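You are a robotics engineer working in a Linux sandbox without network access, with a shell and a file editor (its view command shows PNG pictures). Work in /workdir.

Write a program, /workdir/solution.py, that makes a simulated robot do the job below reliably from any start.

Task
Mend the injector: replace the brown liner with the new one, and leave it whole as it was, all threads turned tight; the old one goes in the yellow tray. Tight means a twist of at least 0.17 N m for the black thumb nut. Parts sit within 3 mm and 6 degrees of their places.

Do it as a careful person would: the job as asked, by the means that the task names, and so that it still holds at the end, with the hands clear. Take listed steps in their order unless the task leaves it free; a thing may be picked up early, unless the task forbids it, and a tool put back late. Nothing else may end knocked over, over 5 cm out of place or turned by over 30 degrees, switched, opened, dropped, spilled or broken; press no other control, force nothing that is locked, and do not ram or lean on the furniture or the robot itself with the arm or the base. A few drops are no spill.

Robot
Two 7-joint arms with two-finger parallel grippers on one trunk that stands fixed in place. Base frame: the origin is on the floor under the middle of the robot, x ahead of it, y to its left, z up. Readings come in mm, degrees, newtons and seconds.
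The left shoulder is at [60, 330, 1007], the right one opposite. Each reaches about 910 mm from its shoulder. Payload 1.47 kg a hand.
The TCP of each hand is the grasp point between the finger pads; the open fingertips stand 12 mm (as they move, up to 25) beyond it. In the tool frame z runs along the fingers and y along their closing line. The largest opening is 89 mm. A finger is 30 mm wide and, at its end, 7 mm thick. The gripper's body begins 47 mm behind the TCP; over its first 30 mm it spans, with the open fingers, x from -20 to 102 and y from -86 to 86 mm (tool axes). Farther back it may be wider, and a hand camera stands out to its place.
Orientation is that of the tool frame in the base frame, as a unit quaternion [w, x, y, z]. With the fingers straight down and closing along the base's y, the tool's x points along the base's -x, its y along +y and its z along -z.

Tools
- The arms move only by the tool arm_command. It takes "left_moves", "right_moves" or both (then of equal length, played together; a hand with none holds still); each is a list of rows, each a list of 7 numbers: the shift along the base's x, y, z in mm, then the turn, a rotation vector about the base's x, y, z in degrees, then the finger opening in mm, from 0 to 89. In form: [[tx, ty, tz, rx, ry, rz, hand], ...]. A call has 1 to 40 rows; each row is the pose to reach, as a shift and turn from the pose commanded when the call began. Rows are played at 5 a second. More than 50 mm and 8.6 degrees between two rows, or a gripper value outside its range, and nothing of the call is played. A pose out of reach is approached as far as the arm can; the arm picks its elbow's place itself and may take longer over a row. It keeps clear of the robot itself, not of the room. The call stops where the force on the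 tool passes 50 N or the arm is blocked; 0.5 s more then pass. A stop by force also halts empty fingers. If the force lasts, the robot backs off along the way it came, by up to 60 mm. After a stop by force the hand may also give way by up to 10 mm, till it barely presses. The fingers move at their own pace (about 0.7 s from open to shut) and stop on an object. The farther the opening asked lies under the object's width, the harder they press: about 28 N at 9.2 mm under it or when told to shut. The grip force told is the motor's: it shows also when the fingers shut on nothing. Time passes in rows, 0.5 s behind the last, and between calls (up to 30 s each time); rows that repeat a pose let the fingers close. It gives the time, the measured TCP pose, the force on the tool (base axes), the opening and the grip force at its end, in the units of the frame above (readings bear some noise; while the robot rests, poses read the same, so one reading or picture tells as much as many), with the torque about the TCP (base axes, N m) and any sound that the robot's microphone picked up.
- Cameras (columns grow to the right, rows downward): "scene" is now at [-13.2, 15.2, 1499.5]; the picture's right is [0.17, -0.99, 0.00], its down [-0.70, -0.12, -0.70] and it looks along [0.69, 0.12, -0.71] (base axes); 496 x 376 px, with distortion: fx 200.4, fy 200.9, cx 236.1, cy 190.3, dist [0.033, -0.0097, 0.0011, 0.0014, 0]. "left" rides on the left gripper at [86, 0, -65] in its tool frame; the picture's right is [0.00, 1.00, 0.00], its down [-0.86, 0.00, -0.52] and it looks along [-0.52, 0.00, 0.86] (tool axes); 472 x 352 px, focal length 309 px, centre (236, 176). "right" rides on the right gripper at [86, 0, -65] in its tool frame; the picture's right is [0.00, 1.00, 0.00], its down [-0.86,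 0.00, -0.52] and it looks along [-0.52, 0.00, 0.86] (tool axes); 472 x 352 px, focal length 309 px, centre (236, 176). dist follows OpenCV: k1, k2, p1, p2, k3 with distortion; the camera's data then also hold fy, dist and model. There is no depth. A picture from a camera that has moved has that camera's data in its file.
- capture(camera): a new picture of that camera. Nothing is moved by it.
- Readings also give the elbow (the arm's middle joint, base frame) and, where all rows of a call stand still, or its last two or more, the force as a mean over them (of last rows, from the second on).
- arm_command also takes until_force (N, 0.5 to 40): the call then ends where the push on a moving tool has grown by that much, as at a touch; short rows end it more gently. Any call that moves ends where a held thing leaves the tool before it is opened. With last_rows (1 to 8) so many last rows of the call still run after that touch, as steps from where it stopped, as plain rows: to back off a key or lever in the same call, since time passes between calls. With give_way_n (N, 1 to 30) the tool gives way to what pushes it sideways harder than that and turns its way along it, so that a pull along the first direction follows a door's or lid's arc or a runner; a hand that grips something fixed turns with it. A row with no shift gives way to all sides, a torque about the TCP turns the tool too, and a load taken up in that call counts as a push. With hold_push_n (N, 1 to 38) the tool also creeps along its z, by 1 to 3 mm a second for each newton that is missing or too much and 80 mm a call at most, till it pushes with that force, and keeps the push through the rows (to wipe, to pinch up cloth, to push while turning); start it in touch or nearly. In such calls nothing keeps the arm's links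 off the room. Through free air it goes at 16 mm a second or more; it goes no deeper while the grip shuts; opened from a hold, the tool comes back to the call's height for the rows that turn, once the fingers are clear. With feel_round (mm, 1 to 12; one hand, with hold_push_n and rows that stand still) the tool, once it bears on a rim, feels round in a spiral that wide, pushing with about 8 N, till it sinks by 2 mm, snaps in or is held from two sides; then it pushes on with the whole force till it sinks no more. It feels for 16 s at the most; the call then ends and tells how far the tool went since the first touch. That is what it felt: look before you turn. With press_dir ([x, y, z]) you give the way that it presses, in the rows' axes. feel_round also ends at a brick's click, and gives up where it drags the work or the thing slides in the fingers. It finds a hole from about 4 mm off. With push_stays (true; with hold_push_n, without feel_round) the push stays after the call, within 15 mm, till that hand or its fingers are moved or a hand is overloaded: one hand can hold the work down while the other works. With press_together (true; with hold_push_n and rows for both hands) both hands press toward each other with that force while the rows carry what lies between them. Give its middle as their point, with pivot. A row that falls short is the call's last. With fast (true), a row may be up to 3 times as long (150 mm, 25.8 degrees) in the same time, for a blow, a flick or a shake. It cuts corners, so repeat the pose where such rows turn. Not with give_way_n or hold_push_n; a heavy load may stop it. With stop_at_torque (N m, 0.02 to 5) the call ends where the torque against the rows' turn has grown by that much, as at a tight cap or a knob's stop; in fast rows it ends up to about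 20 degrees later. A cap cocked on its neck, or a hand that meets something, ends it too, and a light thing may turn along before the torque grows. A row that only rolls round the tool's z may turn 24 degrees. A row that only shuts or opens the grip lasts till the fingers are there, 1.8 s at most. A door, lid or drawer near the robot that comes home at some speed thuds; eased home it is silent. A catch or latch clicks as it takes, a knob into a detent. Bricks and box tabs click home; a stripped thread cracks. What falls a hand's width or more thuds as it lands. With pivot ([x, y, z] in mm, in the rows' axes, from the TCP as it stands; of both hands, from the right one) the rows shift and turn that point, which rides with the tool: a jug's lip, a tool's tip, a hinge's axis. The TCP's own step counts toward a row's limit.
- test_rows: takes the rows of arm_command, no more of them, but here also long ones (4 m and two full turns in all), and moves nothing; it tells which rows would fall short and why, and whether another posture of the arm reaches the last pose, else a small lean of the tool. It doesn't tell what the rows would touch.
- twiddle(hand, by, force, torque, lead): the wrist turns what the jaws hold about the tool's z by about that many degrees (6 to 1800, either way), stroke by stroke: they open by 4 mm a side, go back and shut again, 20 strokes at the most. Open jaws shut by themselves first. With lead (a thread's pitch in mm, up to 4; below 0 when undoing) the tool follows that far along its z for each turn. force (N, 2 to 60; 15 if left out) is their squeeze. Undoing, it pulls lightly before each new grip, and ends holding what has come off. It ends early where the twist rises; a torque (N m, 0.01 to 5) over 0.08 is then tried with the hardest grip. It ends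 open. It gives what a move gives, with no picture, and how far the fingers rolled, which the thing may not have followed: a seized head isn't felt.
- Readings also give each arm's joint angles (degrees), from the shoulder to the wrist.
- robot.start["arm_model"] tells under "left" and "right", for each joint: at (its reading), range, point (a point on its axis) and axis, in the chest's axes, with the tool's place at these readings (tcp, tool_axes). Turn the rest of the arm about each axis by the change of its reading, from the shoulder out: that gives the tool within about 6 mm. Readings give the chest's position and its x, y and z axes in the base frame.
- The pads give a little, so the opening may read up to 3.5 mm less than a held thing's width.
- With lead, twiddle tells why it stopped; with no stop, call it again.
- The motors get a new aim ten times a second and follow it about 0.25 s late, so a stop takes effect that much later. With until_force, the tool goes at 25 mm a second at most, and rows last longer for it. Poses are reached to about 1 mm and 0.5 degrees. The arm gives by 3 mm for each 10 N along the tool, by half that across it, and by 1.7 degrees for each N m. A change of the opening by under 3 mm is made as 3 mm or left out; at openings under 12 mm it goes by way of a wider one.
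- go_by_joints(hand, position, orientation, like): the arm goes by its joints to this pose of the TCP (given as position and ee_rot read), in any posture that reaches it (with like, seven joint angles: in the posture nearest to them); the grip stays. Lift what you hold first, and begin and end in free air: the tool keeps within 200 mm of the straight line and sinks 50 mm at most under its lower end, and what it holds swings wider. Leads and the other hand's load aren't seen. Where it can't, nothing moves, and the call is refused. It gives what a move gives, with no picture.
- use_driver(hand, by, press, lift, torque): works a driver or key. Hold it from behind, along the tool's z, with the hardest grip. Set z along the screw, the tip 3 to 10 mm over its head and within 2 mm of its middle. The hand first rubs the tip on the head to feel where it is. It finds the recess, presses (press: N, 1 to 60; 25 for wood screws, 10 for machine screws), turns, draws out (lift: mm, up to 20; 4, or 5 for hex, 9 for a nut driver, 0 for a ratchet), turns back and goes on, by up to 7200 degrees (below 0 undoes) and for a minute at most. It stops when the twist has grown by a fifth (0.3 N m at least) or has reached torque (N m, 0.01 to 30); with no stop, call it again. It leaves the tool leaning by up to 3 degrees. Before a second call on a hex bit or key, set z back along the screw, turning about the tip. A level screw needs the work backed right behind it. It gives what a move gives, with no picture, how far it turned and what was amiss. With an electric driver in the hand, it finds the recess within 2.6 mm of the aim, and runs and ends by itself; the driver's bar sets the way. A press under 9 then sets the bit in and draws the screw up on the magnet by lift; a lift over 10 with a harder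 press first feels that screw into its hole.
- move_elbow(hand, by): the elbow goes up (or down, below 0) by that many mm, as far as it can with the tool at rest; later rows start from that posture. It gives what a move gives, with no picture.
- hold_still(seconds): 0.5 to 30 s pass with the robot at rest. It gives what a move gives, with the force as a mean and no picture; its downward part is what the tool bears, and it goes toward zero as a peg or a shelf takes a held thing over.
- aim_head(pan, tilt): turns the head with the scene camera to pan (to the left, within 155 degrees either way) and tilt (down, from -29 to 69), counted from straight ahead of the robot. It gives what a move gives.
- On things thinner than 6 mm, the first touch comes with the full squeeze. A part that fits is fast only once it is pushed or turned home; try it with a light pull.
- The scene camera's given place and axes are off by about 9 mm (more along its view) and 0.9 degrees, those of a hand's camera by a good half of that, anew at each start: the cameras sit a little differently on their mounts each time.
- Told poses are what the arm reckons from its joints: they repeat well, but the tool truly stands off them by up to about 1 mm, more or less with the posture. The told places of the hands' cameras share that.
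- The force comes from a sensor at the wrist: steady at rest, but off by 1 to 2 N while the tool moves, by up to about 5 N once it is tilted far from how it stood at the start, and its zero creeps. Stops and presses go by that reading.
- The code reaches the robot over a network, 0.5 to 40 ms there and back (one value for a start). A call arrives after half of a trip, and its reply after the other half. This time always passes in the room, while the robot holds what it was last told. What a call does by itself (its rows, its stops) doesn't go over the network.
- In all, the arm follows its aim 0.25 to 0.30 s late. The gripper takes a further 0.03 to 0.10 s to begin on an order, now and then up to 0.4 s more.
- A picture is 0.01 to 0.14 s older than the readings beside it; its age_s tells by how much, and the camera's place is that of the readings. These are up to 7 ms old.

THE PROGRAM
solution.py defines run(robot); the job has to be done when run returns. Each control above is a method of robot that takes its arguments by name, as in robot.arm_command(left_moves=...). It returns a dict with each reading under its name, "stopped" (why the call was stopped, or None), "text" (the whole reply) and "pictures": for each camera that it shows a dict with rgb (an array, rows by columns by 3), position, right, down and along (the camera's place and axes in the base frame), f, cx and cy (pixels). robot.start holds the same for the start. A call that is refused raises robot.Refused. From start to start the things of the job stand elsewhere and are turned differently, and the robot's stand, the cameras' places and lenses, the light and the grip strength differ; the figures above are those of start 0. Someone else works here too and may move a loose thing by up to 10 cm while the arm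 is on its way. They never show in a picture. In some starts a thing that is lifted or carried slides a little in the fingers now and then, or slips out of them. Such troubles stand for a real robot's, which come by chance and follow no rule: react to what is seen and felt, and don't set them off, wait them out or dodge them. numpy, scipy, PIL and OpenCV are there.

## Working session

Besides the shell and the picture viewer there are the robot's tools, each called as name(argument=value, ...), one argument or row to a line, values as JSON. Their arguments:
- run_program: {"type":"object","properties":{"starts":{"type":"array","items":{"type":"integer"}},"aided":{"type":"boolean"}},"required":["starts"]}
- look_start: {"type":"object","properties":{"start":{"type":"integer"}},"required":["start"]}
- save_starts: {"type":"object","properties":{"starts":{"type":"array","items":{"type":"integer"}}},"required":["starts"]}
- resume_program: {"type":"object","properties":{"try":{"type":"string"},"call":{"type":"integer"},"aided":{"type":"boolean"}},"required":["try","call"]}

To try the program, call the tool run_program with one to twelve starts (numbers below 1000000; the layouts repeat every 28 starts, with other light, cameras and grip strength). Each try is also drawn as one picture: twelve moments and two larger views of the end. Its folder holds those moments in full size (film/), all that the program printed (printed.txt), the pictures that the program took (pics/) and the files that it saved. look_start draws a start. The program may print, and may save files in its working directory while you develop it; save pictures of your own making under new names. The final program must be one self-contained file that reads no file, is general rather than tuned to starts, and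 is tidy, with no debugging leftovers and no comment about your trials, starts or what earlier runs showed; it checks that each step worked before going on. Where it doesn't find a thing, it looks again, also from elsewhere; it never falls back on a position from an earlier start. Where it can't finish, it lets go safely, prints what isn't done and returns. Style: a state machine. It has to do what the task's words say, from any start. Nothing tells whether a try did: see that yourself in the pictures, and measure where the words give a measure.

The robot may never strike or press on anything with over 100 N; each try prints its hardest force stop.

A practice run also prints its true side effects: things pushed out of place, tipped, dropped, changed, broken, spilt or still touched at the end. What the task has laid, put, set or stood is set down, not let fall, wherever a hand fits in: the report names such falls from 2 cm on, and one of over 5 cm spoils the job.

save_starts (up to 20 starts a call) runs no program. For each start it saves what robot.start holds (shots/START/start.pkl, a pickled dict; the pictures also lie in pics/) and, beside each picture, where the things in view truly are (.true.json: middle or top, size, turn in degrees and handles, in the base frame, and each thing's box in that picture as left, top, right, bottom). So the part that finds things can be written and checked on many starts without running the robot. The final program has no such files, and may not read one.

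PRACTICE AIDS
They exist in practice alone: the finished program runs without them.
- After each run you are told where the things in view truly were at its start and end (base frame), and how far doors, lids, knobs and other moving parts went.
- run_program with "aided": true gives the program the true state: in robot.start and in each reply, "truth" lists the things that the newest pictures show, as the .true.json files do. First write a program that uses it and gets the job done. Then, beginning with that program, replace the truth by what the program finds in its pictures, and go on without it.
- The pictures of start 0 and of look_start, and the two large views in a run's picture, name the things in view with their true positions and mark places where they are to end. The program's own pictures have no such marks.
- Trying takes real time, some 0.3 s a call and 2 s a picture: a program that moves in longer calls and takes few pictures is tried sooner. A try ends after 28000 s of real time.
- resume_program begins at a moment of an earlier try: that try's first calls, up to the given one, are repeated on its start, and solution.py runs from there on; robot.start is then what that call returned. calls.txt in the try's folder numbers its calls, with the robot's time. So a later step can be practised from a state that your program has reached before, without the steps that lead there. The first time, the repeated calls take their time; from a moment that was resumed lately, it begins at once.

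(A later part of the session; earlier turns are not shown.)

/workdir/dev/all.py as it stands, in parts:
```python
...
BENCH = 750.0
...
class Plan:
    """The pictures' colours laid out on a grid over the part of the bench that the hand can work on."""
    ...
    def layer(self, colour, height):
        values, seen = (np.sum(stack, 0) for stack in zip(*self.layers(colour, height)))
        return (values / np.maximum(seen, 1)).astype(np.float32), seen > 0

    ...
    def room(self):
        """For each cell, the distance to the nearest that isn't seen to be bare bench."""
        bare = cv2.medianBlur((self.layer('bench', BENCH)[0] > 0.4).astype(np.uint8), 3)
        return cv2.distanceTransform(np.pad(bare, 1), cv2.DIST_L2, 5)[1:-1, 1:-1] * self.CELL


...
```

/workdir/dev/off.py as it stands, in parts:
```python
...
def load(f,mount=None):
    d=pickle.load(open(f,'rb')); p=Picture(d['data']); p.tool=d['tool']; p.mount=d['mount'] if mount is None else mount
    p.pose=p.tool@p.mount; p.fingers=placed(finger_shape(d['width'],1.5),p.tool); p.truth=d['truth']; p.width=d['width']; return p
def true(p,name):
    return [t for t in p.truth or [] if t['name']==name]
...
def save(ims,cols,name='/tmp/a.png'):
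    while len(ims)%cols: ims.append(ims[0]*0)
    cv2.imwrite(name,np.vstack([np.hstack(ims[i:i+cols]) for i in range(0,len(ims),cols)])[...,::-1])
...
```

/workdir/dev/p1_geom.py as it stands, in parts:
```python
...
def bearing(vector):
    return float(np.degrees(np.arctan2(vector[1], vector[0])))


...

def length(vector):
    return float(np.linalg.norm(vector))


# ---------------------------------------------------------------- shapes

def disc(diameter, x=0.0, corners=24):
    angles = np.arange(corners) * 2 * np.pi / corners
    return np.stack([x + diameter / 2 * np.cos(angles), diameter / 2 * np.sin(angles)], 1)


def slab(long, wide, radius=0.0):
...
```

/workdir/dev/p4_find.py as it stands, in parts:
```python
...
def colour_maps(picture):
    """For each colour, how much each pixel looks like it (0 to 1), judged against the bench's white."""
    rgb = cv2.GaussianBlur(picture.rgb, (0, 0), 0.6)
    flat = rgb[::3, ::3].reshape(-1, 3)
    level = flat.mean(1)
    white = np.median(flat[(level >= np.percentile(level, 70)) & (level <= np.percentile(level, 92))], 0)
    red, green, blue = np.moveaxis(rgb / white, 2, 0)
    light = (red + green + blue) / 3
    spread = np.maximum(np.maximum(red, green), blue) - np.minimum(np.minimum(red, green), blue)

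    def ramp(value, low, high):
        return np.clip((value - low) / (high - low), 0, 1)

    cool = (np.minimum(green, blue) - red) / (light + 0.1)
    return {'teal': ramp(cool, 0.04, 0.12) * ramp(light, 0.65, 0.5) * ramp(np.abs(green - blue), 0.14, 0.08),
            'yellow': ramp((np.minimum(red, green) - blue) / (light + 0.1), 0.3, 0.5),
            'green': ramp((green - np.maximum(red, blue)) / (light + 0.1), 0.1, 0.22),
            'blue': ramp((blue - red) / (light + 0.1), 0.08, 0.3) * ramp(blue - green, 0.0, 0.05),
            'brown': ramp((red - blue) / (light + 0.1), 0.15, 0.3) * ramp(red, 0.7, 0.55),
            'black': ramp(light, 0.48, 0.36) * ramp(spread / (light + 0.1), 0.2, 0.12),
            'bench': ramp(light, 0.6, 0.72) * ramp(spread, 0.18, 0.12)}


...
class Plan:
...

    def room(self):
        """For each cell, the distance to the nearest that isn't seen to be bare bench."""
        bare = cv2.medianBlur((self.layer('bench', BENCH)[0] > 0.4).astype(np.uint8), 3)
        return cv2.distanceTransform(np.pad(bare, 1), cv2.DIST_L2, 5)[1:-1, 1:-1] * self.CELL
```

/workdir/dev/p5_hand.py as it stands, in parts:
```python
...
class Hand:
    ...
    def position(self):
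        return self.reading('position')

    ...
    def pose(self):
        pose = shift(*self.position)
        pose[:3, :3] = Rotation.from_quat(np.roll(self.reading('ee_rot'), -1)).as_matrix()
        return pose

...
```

View /workdir/runs/013_start14/film.png

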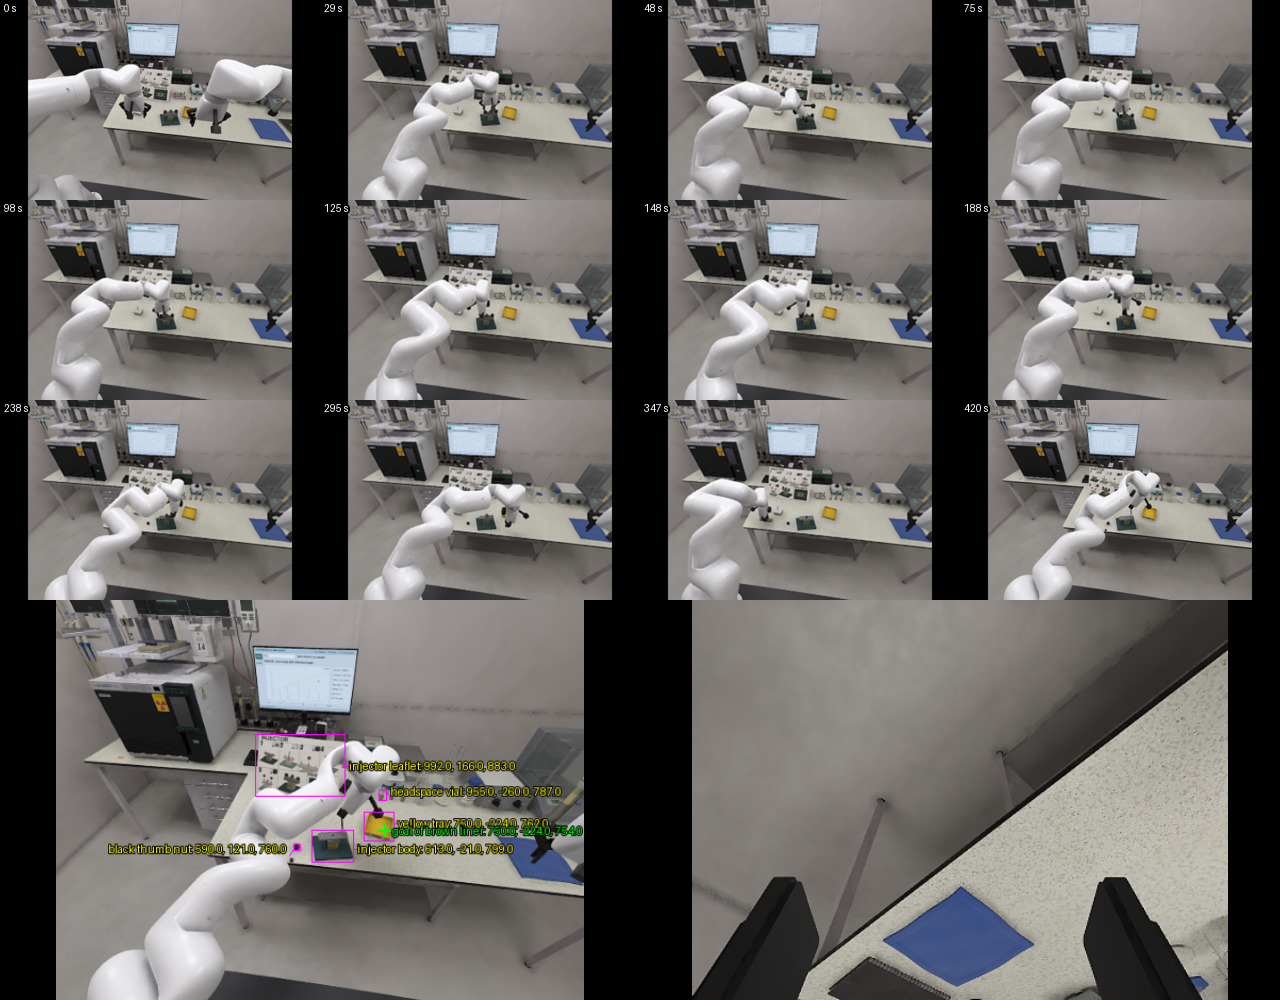

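```bash
cd /workdir; sed -n '160,200p;222,235p' runs/013_start14/trace.txt | cut -c1-260; cat > /tmp/t.py <<'E'
exec(open('/workdir/dev/off.py').read())
ims=[]
for d in ['013_start14','013_start9']:
    M=load(f'/workdir/runs/{d}/v012.pkl').mount
    ps=[load(f,M) for f in sorted(glob.glob(f'/workdir/runs/{d}/v*.pkl'))[:11]]
    pl=Plan(ps); b=pl.layer('bench',BENCH)[0]; r=pl.room()
    ims.append(np.dstack([b*255]*3)[::-1,::-1].astype('u1')); ims.append(np.dstack([np.clip(r*3,0,255)]*3)[::-1,::-1].astype('u1'))
save(ims,2)
E
python3 /tmp/t.py
```

```text
160 280.4 arm 3x[ 0.   0.   0.   0.   0.   0.  14.4] -> [622.6, -64.8, 869.2] w24.9 g27 F[1.3, -1.4, -0.6] T[0.03, 0.06, 0.03] J[21, 55, 28, 56, -24, 75, -125] 
161 283.6 arm 13x[  0.    0.    0.    0.    0.  270.   14.4] -> [622.3, -65.2, 869.7] w24.9 g27 F[0.1, 0.1, 0.0] T[-0.02, 0.02, -0.01] J[44, 52, -16, 57, 13, 73, 129] 
162 285.1 arm 5x[ 0.   0.   4.   0.   0.   0.  14.4] until_force=3.0 -> [622.3, -64.5, 873.4] w24.9 g27 F[0.2, 0.0, -0.7] T[0.01, 0.03, 0.0] J[44, 52, -16, 56, 13, 73, 129] 
163 287.1 arm 7x[ 0.   0.  14.   0.   0.   0.  14.4] until_force=6.0 -> [622.0, -64.8, 887.6] w24.9 g27 F[0.2, -0.1, -0.6] T[0.01, 0.03, -0.01] J[43, 52, -16, 55, 13, 75, 130] 
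164 288.5 arm 3x[ 0.   0.  14.4 -0.   0.2 -0.  14.4] -> [621.9, -64.7, 902.0] w24.9 g27 F[0.2, 0.1, -0.4] T[-0.02, 0.03, -0.01] J[43, 51, -16, 53, 13, 77, 130] 
165 293.3 arm 21x[ -82.3  -77.     0.     0.2    0.1 -154.8   14.4] -> [540.1, -142.2, 901.3] w24.9 g27 F[0.3, 0.3, -0.5] T[-0.04, 0.03, 0.0] J[38, 46, 11, 61, -8, 73, -6] 
166 295.2 arm 7x[-20.1 -17.8   0.7   0.    0.3 -37.2  14.4] -> [519.8, -160.0, 902.6] w24.9 g27 F[0.3, 0.3, -0.1] T[-0.06, 0.05, 0.0] J[37, 47, 17, 61, -13, 74, -39] 
167 300.6 arm 24x[   0.2    0.  -111.2    0.     0.     0.    14.4] until_force=4.0 -> [519.9, -159.7, 791.6] w24.9 g27 F[0.1, 0.1, -0.5] T[-0.02, 0.02, 0.0] J[36, 53, 16, 69, -15, 60, -38] 
168 301.8 arm 3x[ 0.1 -0.3  0.   0.   0.  -0.  14.4] -> [519.8, -159.7, 791.7] w24.9 g28 F[0.0, 0.1, -0.4] T[-0.03, 0.01, 0.0] J[37, 53, 16, 69, -15, 60, -38] 
169 302.9 arm 3x[ 0.2 -0.3 -0.1  0.   0.  -0.  14.4] -> [519.8, -159.7, 791.6] w24.9 g27 F[0.1, 0.1, -0.5] T[-0.02, 0.01, 0.0] J[36, 53, 16, 69, -15, 60, -38] 
170 304.1 arm 3x[ 0.2 -0.3  0.   0.   0.  -0.  14.4] -> [521.1, -160.7, 791.5] w24.9 g27 F[0.0, 0.0, -0.4] T[-0.01, -0.01, 0.0] J[37, 53, 16, 68, -15, 60, -38] 
171 307.4 arm 17x[ -1.1   0.7 -18.1   0.    0.    0.   14.4] until_force=3.0 -> [520.0, -160.3, 778.8] w24.9 g27 F[0.4, -0.1, -0.2] T[-0.01, 0.03, 0.01] J[37, 54, 16, 69, -15, 59, -38] stopped in row 14 (left hand): the force on the tool changed by as much as 
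172 308.8 arm 6x[ 0.   0.3 -5.4  0.   0.   0.  14.4] until_force=3.0 -> [520.0, -160.1, 778.8] w24.9 g27 F[0.4, 0.1, 0.2] T[0.02, 0.05, 0.0] J[37, 54, 16, 69, -15, 59, -38] stopped in row 4 (left hand): the force on the tool changed by as much as was asked; th
173 309.9 arm 2x[ 0.   0.   0.   0.   0.   0.  33.9] -> [520.0, -160.2, 778.7] w33.7 g0 F[0.3, 0.0, -0.7] T[-0.01, 0.04, 0.0] J[37, 54, 16, 69, -15, 59, -38] 
174 311.7 arm 6x[  0.    0.  123.3   0.   -0.    0.   33.9] -> [519.7, -159.3, 902.6] w33.7 g0 F[0.2, 0.2, -0.2] T[-0.04, 0.02, -0.01] J[37, 46, 18, 62, -13, 74, -39] heard: thud, thud, thud
175 312.8 arm 2x[ 0.   0.   0.   0.   0.   0.  44.2] -> [519.7, -159.3, 902.6] w44.9 g0 F[0.2, 0.0, -0.4] T[-0.01, 0.02, -0.01] J[37, 46, 18, 62, -13, 74, -39] 
176 314.8 arm 7x[ 93.5 138.5  -0.6   0.    0.   14.2  44.2] -> [613.4, -21.1, 901.8] w44.9 g0 F[0.2, 0.2, -0.5] T[-0.05, 0.03, -0.01] J[24, 42, 14, 69, -10, 70, -41] 
177 capture left v016
178 316.1 arm 3x[-0.6  0.4  0.2  0.  -0.2 -0.  44.2] -> [613.3, -21.2, 901.7] w44.9 g0 F[0.1, -0.3, -0.6] T[0.03, 0.02, 0.0] J[24, 42, 14, 69, -10, 70, -41] 
179 318.5 arm 9x[ -0.5   0.5 -35.3   0.    0.    0.   44.2] until_force=4.0 -> [612.3, -20.1, 865.9] w44.9 g0 F[0.0, 0.0, -0.1] T[0.0, 0.01, -0.01] J[23, 43, 14, 73, -10, 65, -40] 
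180 319.6 arm 3x[ 0.5 -0.6  0.   0.  -0.2 -0.  44.2] -> [612.9, -21.0, 866.5] w44.9 g0 F[0.3, 0.0, -0.2] T[0.0, 0.04, -0.01] J[24, 43, 14, 73, -10, 65, -40] 
181 320.8 arm 3x[-0.1  0.3 -0.6 -0.1  0.4  0.  44.2] -> [612.9, -20.7, 866.1] w44.9 g0 F[0.0, 0.0, -0.2] T[0.0, -0.01, 0.0] J[23, 43, 14, 73, -10, 65, -40] 
182 323.9 arm 13x[ -0.1   0.  -13.7   0.    0.    0.   44.2] until_force=3.0 -> [612.9, -20.5, 852.1] w44.9 g0 F[0.5, 0.0, -0.2] T[-0.01, 0.07, 0.0] J[23, 44, 14, 74, -10, 64, -40] 
183 325.3 arm 3x[ 0.   0.   0.   0.   0.   0.  20.2] -> [612.9, -20.5, 852.1] w29.9 g28 F[0.5, -0.2, -0.5] T[0.04, 0.05, -0.01] J[23, 44, 14, 74, -10, 64, -40] 
184 328.5 arm 13x[ 0.   0.  29.   0.   0.   0.  20.2] until_force=6.0 -> [612.4, -20.4, 881.1] w29.9 g28 F[0.1, -0.1, -1.5] T[0.01, 0.01, -0.01] J[23, 42, 14, 72, -10, 67, -40] 
185 329.6 arm 3x[ 0.   0.  20.9  0.  -0.2 -0.  20.2] -> [612.5, -21.3, 901.8] w29.9 g28 F[0.2, 0.1, -1.5] T[-0.02, 0.02, -0.01] J[24, 41, 14, 70, -10, 70, -41] 
186 334.5 arm 21x[ -2.3 302.5   0.2   0.2  -0.  151.4  20.2] -> [609.8, 282.0, 902.7] w29.9 g28 F[0.2, 0.0, -1.4] T[0.01, 0.03, 0.01] J[19, 20, -15, 103, 6, 58, 75] 
187 335.9 arm 4x[ 0.2 28.  -0.7 -0.4 -0.1 14.3 20.2] -> [610.9, 310.2, 901.4] w29.9 g28 F[0.3, 0.3, -1.3] T[-0.05, 0.04, 0.0] J[18, 20, -18, 104, 7, 58, 85] 
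188 341.2 arm 24x[  -0.9   -0.2 -112.3    0.     0.     0.    20.2] until_force=4.0 -> [609.2, 309.6, 788.7] w29.9 g28 F[0.5, 0.0, -1.4] T[0.0, 0.08, -0.01] J[16, 30, -15, 109, 12, 43, 82] 
189 342.4 arm 3x[ 0.8  0.4  0.   0.   0.  -0.  20.2] -> [610.1, 309.7, 789.1] w29.9 g28 F[0.2, 0.2, -1.2] T[-0.03, 0.02, 0.0] J[16, 30, -16, 109, 12, 43, 82] 
190 343.5 arm 3x[-0.1  0.3 -0.4  0.   0.  -0.  20.2] -> [610.1, 310.8, 788.8] w29.9 g28 F[0.0, 0.2, -1.2] T[-0.03, -0.01, -0.01] J[16, 30, -16, 109, 12, 43, 82] 
191 344.7 arm 3x[-0.1 -0.8 -0.1  0.   0.  -0.  20.2] -> [610.0, 309.7, 788.6] w29.9 g28 F[-0.2, 0.1, -1.1] T[-0.02, -0.04, -0.01] J[16, 30, -15, 109, 12, 43, 82] 
192 347.2 arm 16x[  0.    0.3 -17.5   0.    0.    0.   20.2] until_force=3.0 -> [610.6, 310.0, 781.4] w29.9 g28 F[0.3, 0.2, -0.2] T[0.01, -0.04, -0.02] J[16, 31, -15, 109, 12, 42, 82] stopped in row 10 (left hand): the force on the tool changed by as much as w
193 348.4 arm 10x[ -0.6   0.  -10.3   0.    0.    0.   20.2] until_force=3.0 -> [610.7, 310.0, 781.3] w29.9 g28 F[0.4, -0.1, -0.2] T[0.04, -0.01, -0.03] J[16, 31, -15, 109, 12, 42, 82] stopped in row 3 (left hand): the force on the tool changed by as much as w
194 349.5 arm 2x[ 0.   0.   0.   0.   0.   0.  44.2] -> [610.8, 310.0, 781.3] w43.6 g0 F[0.0, 0.1, -0.2] T[-0.03, 0.0, -0.01] J[16, 31, -15, 109, 12, 42, 82] 
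195 351.3 arm 6x[  0.    0.  120.7  -0.    0.   -0.   44.2] -> [610.1, 309.9, 902.4] w43.6 g0 F[0.2, 0.1, -0.1] T[-0.01, 0.02, 0.0] J[18, 20, -18, 104, 7, 58, 85] 
196 352.5 arm 2x[ 0.   0.   0.   0.   0.   0.  29.7] -> [610.1, 309.9, 902.4] w29.7 g0 F[-0.1, 0.0, -0.3] T[0.0, -0.02, 0.0] J[18, 20, -18, 104, 7, 58, 85] 
197 357.2 arm 21x[   2.5 -301.8   -0.4   -0.     0.  -151.3   29.7] -> [612.8, 8.2, 901.6] w29.7 g0 F[0.3, 0.0, -0.2] T[0.02, 0.03, 0.0] J[22, 38, 13, 75, -9, 68, -28] 
198 358.6 arm 4x[ -0.  -28.9   0.4  -0.2  -0.1 -14.5  29.7] -> [612.9, -20.5, 902.0] w29.7 g0 F[0.3, -0.2, -0.6] T[0.04, 0.04, -0.01] J[23, 42, 15, 69, -11, 70, -40] 
199 capture left v017
200 359.9 arm 3x[ 0.2 -0.1  0.  -0.2 -0.   0.1 29.7] -> [612.9, -20.6, 902.2] w29.7 g0 F[0.4, -0.2, -0.4] T[0.03, 0.05, -0.01] J[23, 42, 15, 69, -11, 70, -40] 
222 403.9 arm 7x[  0.1   0.2 -29.6   0.    0.    0.   20.4] until_force=4.0 -> [608.3, -28.5, 872.0] w20.5 g0 F[0.7, -0.6, -0.2] T[0.07, 0.12, 0.09] J[36, 47, 11, 67, -39, 77, -66] 
223 405.1 arm 3x[-0.1 -0.3  0.   0.   0.1  0.  20.4] -> [608.2, -28.6, 872.1] w20.5 g0 F[0.7, -0.4, -0.1] T[0.02, 0.12, 0.09] J[36, 47, 11, 67, -39, 77, -66] 
224 408.2 arm 13x[ -0.   -0.2 -14.2   0.    0.    0.   20.4] until_force=3.0 -> [608.5, -29.3, 857.5] w20.5 g0 F[0.5, -0.6, -0.3] T[0.07, 0.08, 0.07] J[36, 48, 11, 67, -39, 76, -65] 
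225 409.6 arm 3x[0. 0. 0. 0. 0. 0. 0.] -> [608.5, -29.4, 857.5] w6.4 g27 F[0.5, -0.6, 0.0] T[0.05, 0.1, 0.08] J[36, 48, 11, 67, -39, 76, -65] 
226 415.8 arm 28x[ 0.  0. 66.  0.  0.  0.  0.] until_force=6.0 -> [608.6, -28.9, 924.2] w6.4 g27 F[0.5, -0.3, 0.0] T[-0.01, 0.09, 0.05] J[37, 45, 11, 62, -38, 82, -69] 
227 417.0 arm 3x[ 0.   0.  25.8  0.   0.1  0.   0. ] -> [608.2, -29.2, 949.4] w6.4 g28 F[0.4, -0.6, -0.1] T[0.05, 0.09, 0.07] J[38, 45, 11, 58, -37, 86, -71] 
228 418.7 arm 17x[ 111.1 -174.5    0.6  -80.2  -13.3   70.8    0. ] -> [620.0, -49.2, 950.2] w6.4 g28 F[0.7, -0.3, -0.4] T[0.04, 0.11, 0.06] J[40, 64, 10, 23, -29, 100, -72] left hand out of reach, approached as far as the arm can: row 2 (row 2: the arm is str
229 419.7 arm 16x[  99.3 -154.5   -0.2  -68.5  -16.9   64.9    0. ] -> [620.1, -49.2, 949.7] w6.4 g27 F[0.6, -0.1, 0.0] T[0.01, 0.1, 0.05] J[40, 65, 10, 21, -29, 101, -72] left hand out of reach, approached as far as the arm can: row 1 (row 1: the arm is stret
```

View /tmp/a.png

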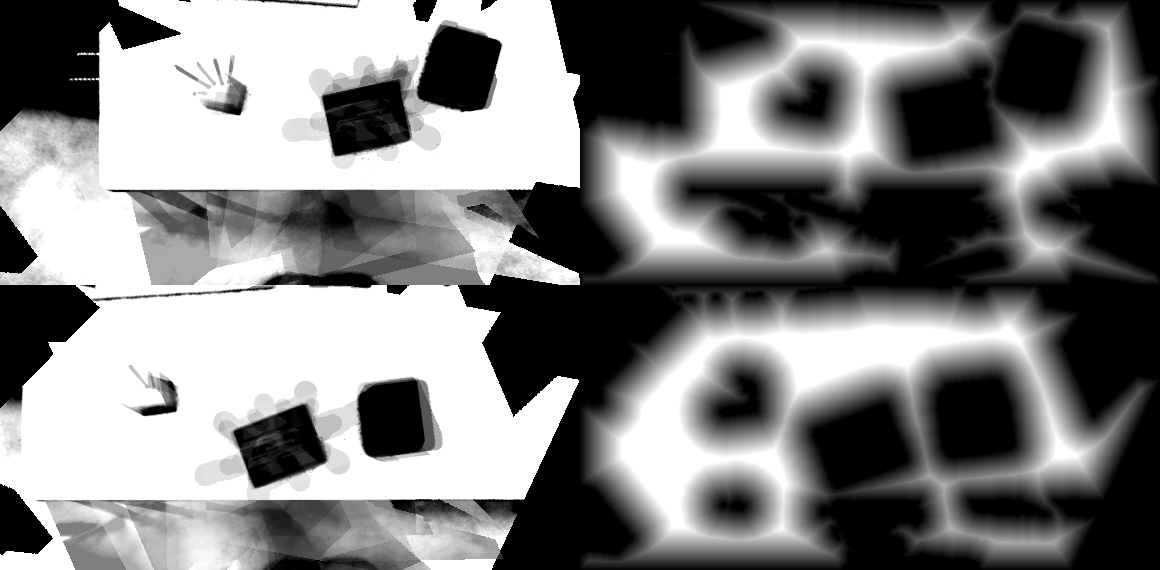

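```bash
cd /workdir; head -95 runs/013_start9/printed.txt | grep -v "== decide" | cut -c1-170; cat > /tmp/t.py <<'E'
exec(open('/workdir/dev/off.py').read())
d='/workdir/runs/013_start9/'
fs=sorted(glob.glob(d+'v*.pkl'))
ims=[load(f).rgb.astype('u1') for f in fs[16:36]]
for k,im in enumerate(ims): cv2.putText(im,str(k+16),(5,20),0,0.6,(255,0,0),2)
save([cv2.resize(i,None,fx=0.8,fy=0.8,interpolation=cv2.INTER_AREA) for i in ims],5)
E
python3 /tmp/t.py
```

```text
[0 0s v-1] == prepare None
[2 5s v-1] == survey None
[24 25s v10] calibration [-3.3  4.1 -2.1 -0.2 -0.3  0.2 -2.   0.8  2.6] [95.7 91.7 57.8 91.6 95.4 93.  94.5 87.4 72.7 91.2 86. ]
[24 25s v10] injector [575.9 119.8 750. ] 110.58 tray [ 626. -102.  750.] holder [672. 364.   0.]
[24 25s v10] == unscrew a thumb nut
[27 32s v11] injector [-0.   0.6 -0.1] 0.84 233
[83 137s v11] off after 9
[84 138s v11] == park a thumb nut
[84 138s v11] spot [690. 200. 750.] 168.34
[92 158s v11] short 5.61
[94 161s v11] == unscrew a thumb nut
[97 166s v12] injector [ 0.9 -1.1 -0. ] 0.84 208
[147 260s v12] off after 8
[148 262s v12] == park a thumb nut
[148 262s v12] spot [540. 260. 750.] 261.7
[156 278s v12] short 5.41
[158 281s v12] == take the head
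[161 288s v13] injector [0.8 0.6 0. ] 0.9 252
[161 288s v13] grasp 59.97 [575.1 121.3 852.4] 110.53 0.0 140.75 13.33
[168 299s v13] held [-0.2  0.1 26. ] 30.1
[169 302s v13] == park the head
[169 302s v13] spot [550. 410. 750.] 279.27
[178 323s v13] short 5.53
[180 326s v13] == take the seal ring
[184 333s v14] injector [-0.3 -0.1  0.1] 0.96 248
[184 333s v14] grasp 53.82 [575.3 121.1 852.5] 110.62 0.0 140.48 11.28
[191 345s v14] held [-0.1  0.7 27. ] 15.0
[192 348s v14] == park the seal ring
[192 348s v14] spot [520. -20. 750.] 97.73
[198 362s v14] short 4.95
[200 365s v14] == take the brown liner
[203 368s v15] injector [-0.2  0.3 -0. ] 0.92 228
[203 368s v15] grasp 58.93 [578.7 112.2 857.9] 112.89 30.0 25.59 13.0
[210 380s v15] held [37.8  0.3 84.8] 5.9
[211 387s v15] == discard the brown liner
[211 387s v15] lay 48.89 [ 584.3 -111.4  790.2] 192.64 115.16 9.8
[220 405s v16] short 0.0
[223 408s v17] == take the new liner
[228 415s v19] the new liner holder [-2.5 -0.9  0.   0.   0.  -0. ] 0.8 113
[228 415s v19] grasp 95.0 [669.5 363.1 841.7] 93.11 0.0 88.11 42.0
[233 425s v19] held [ 0.4 -0.4 88.2] 5.9
[234 429s v19] == fit the new liner
[239 435s v20] injector [ 0.4 -0.1 -0. ] 0.99 211
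[239 435s v20] the new liner hand [-0.1  0.4 -0.4 -0.  -0.  -0. ] 0.84 52
[248 453s v20] gap -0.93 [ 0.  -0.1  0.2]
[251 455s v21] injector [ 0.1 -0.1 -0. ] 0.92 228
[251 455s v21] the new liner injector [-0.  -0.  -1.9  0.  -0.  -0. ] 0.69 20
[251 455s v21] == take the seal ring
[256 463s v23] the seal ring bench [-0.  -0.3 -0.   0.  -0.   0. ] 1.0 68
[256 463s v23] grasp 93.65 [520.5 -20.3 776.5] 97.73 0.0 118.76 25.32
[262 478s v23] held [ 0.4 -0.1 26.8] 15.0
[263 479s v23] == fit the seal ring
[269 487s v24] injector [ 0.1 -0.2  0.1] 0.94 221
[269 487s v24] the seal ring hand [ 0.3  0.2 -0.1 -0.   0.   0. ] 1.0 10
[275 498s v24] gap -0.24 [-0.4 -0.1  0.6]
[278 500s v25] injector [-0.1 -0.  -0. ] 0.95 244
[278 500s v25] the seal ring injector [-0.   0.  -0.7 -0.  -0.   0. ] 1.0 22
[278 500s v25] == take the head
[284 510s v27] the head bench [-0.6 -0.3 -0.  -0.   0.  -0.3] 0.84 128
[284 510s v27] grasp 94.99 [549.  410.5 776.4] 98.91 0.0 198.12 27.99
[291 525s v27] held [ 0.5 -0.3 26.4] 30.1
[292 526s v27] == fit the head
[298 534s v28] injector [-0.3  0.2 -0. ] 0.98 197
[298 534s v28] the head hand [0.8 0.  1.5 0.  0.  0. ] 0.78 75
[306 548s v28] gap 1.28 [-0.4  0.3  0.6]
[309 551s v29] injector [ 0.4 -0.1  0. ] 0.92 246
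[309 551s v29] the head injector [-0.  -0.  -0.1  0.  -0.  -0. ] 0.67 40
[309 551s v29] == take a thumb nut
[314 559s v31] a thumb nut bench [ 1. -0. -0. -0. -0.  0.] 1.0 132
[314 559s v31] grasp 93.65 [689.4 199.7 779.7] 123.3 0.0 56.76 26.57
[321 575s v31] held [ 0.7 -0.3 29.2] 24.8
[322 576s v31] == fit a thumb nut
[328 583s v32] injector [ 0. -0.  0.] 0.87 155
[328 583s v32] a thumb nut hand [-0.  -0.4 -0.1  0.  -0.   0. ] 1.0 29
[336 595s v32] gap -0.38 [-0.6 -0.1  0.6]
[339 597s v33] injector [-0.4  0.3 -0.1] 0.89 183
[339 597s v33] a thumb nut injector [ 0.  -0.  -0.3  0.   0.  -0. ] 0.89 48
```

View /tmp/a.png

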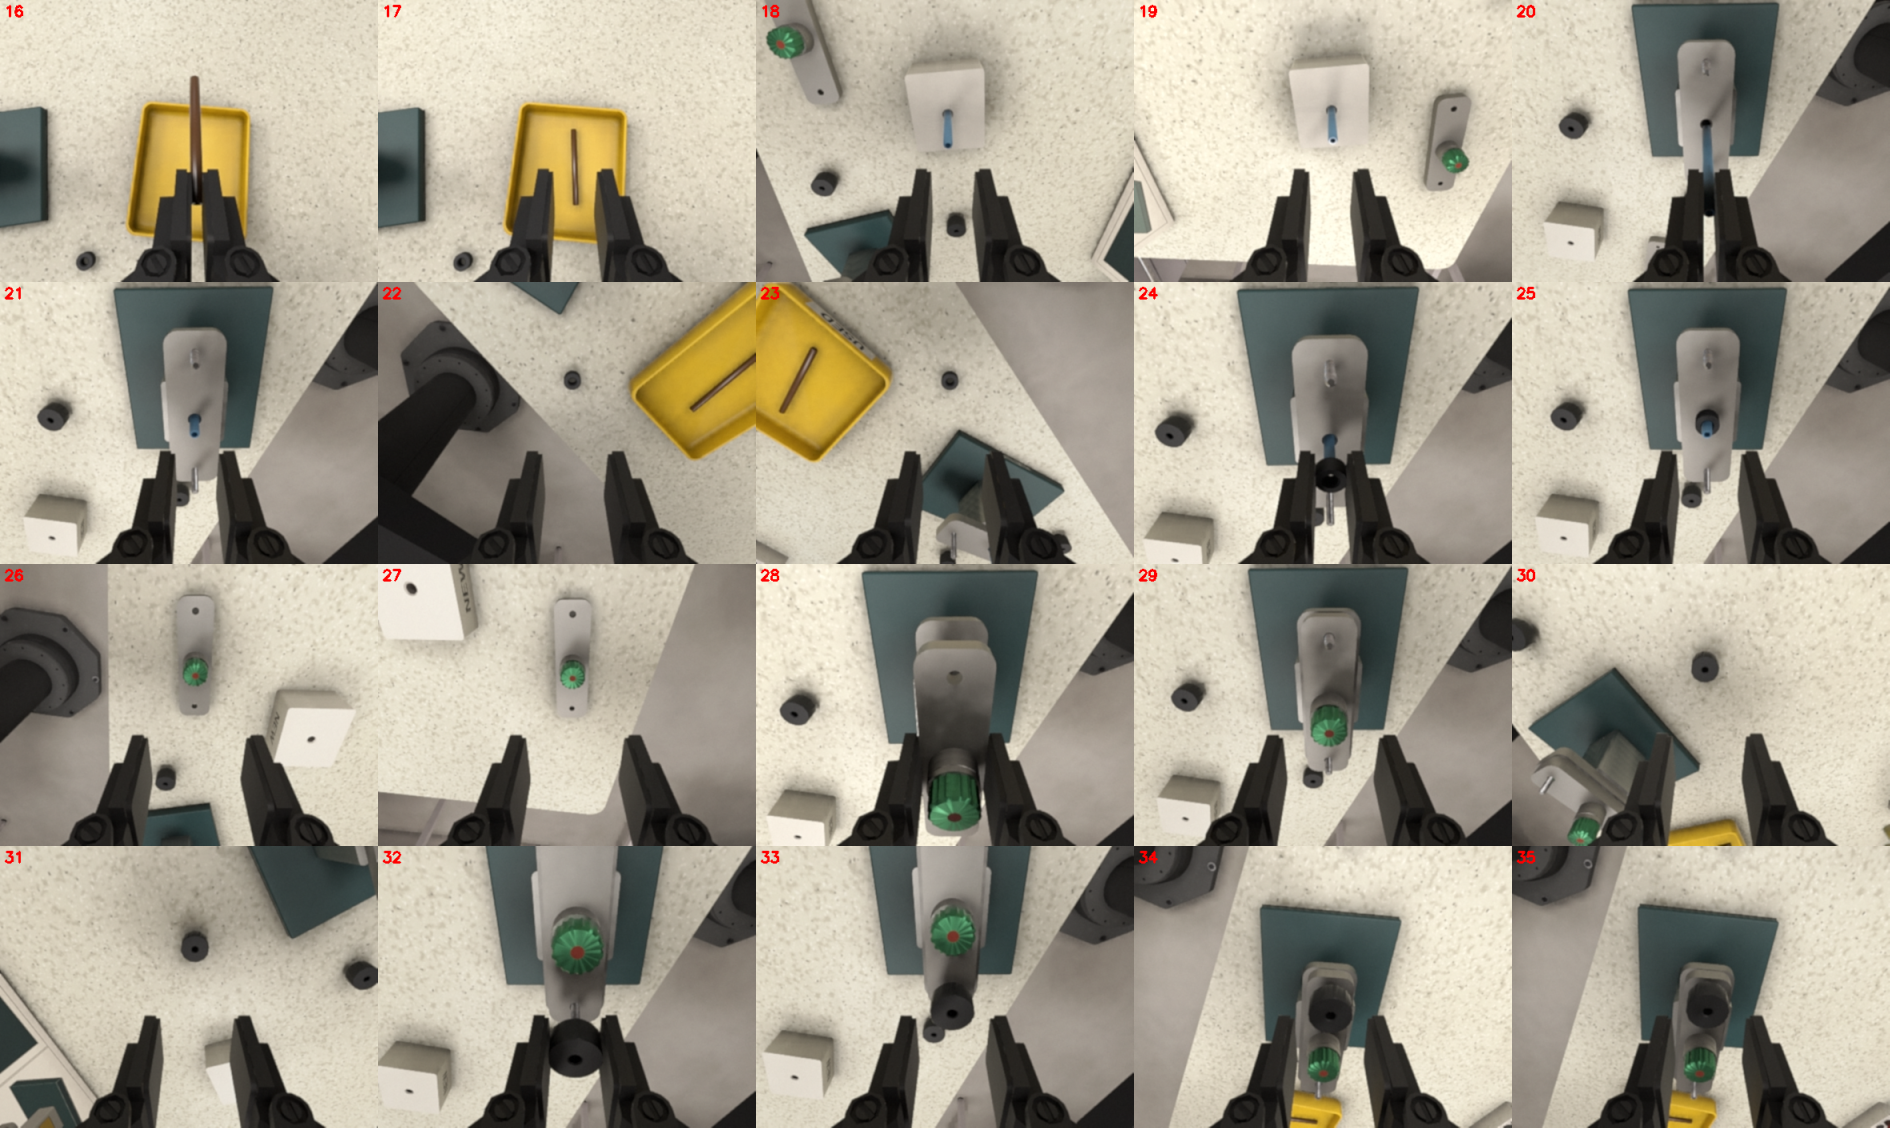

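```bash
cd /workdir; python3 - <<'E'
s=open('dev/p4_find.py').read()
s=s.replace('''    cool = (np.minimum(green, blue) - red) / (light + 0.1)
''','''    cool = (np.minimum(green, blue) - red) / (light + 0.1)
    smooth = cv2.medianBlur(light.astype(np.float32), 5)
    even = smooth / cv2.dilate(smooth, np.ones((15, 15), np.uint8)).clip(0.1)
''')
s=s.replace("""            'bench': ramp(light, 0.6, 0.72) * ramp(spread, 0.18, 0.12)}""","""            'bench': ramp(light, 0.6, 0.72) * ramp(spread, 0.18, 0.12),
            'even': ramp(even, 0.82, 0.88)}""")
s=s[:s.index('    def room(self):')]+'''    def room(self, place):
        """For each cell of the bench round a place: how far it is from anything, and from the bench's edge."""
        bare = (self.layer('bench', BENCH)[0] > 0.5) & (self.layer('even', BENCH)[0] > 0.5)
        bare = cv2.morphologyEx(cv2.medianBlur(bare.astype(np.uint8), 3), cv2.MORPH_OPEN, np.ones((7, 7), np.uint8))
        labels = cv2.connectedComponents(bare, connectivity=4)[1]
        near = np.linalg.norm(self.GRID - at(place, 0), axis=2) < 130
        bare = (labels == np.bincount(labels[near & (bare > 0)]).argmax()).astype(np.uint8)
        bench = cv2.fillConvexPoly(bare.copy(), cv2.convexHull(cv2.findNonZero(bare)), 1)
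        return [cv2.distanceTransform(np.pad(mask, 1), cv2.DIST_L2, 5)[1:-1, 1:-1] * self.CELL for mask in (bare, bench)]
'''
open('dev/p4_find.py','w').write(s)
s=open('dev/p1_geom.py').read()
s=s.replace('''def length(vector):
    return float(np.linalg.norm(vector))
''','''def length(vector):
    return float(np.linalg.norm(vector))


def at(position, height):
    return np.array([position[0], position[1], height], float)


def yaw_of(pose):
    return bearing(pose[:3, 0])
''')
open('dev/p1_geom.py','w').write(s)
E
cat > /tmp/t.py <<'E'
exec(open('/workdir/dev/off.py').read())
ims=[]
for d in sorted(glob.glob('/workdir/runs/01[23]_*')):
    fs=sorted(glob.glob(f'{d}/v*.pkl'))
    M=load(fs[-1]).mount
    ps=[load(f,M) for f in fs[:11]]
    pl=Plan(ps); b=pl.layer('even',BENCH)[0]; r,e=pl.room(true(ps[5],'injector body')[0]['centre'])
    ims.append(np.dstack([np.clip(r*3,0,255),b*120,np.clip(e*2,0,255)])[::-1,::-1].astype('u1'))
save(ims,3)
E
python3 /tmp/t.py
```

```text
(no output)
```

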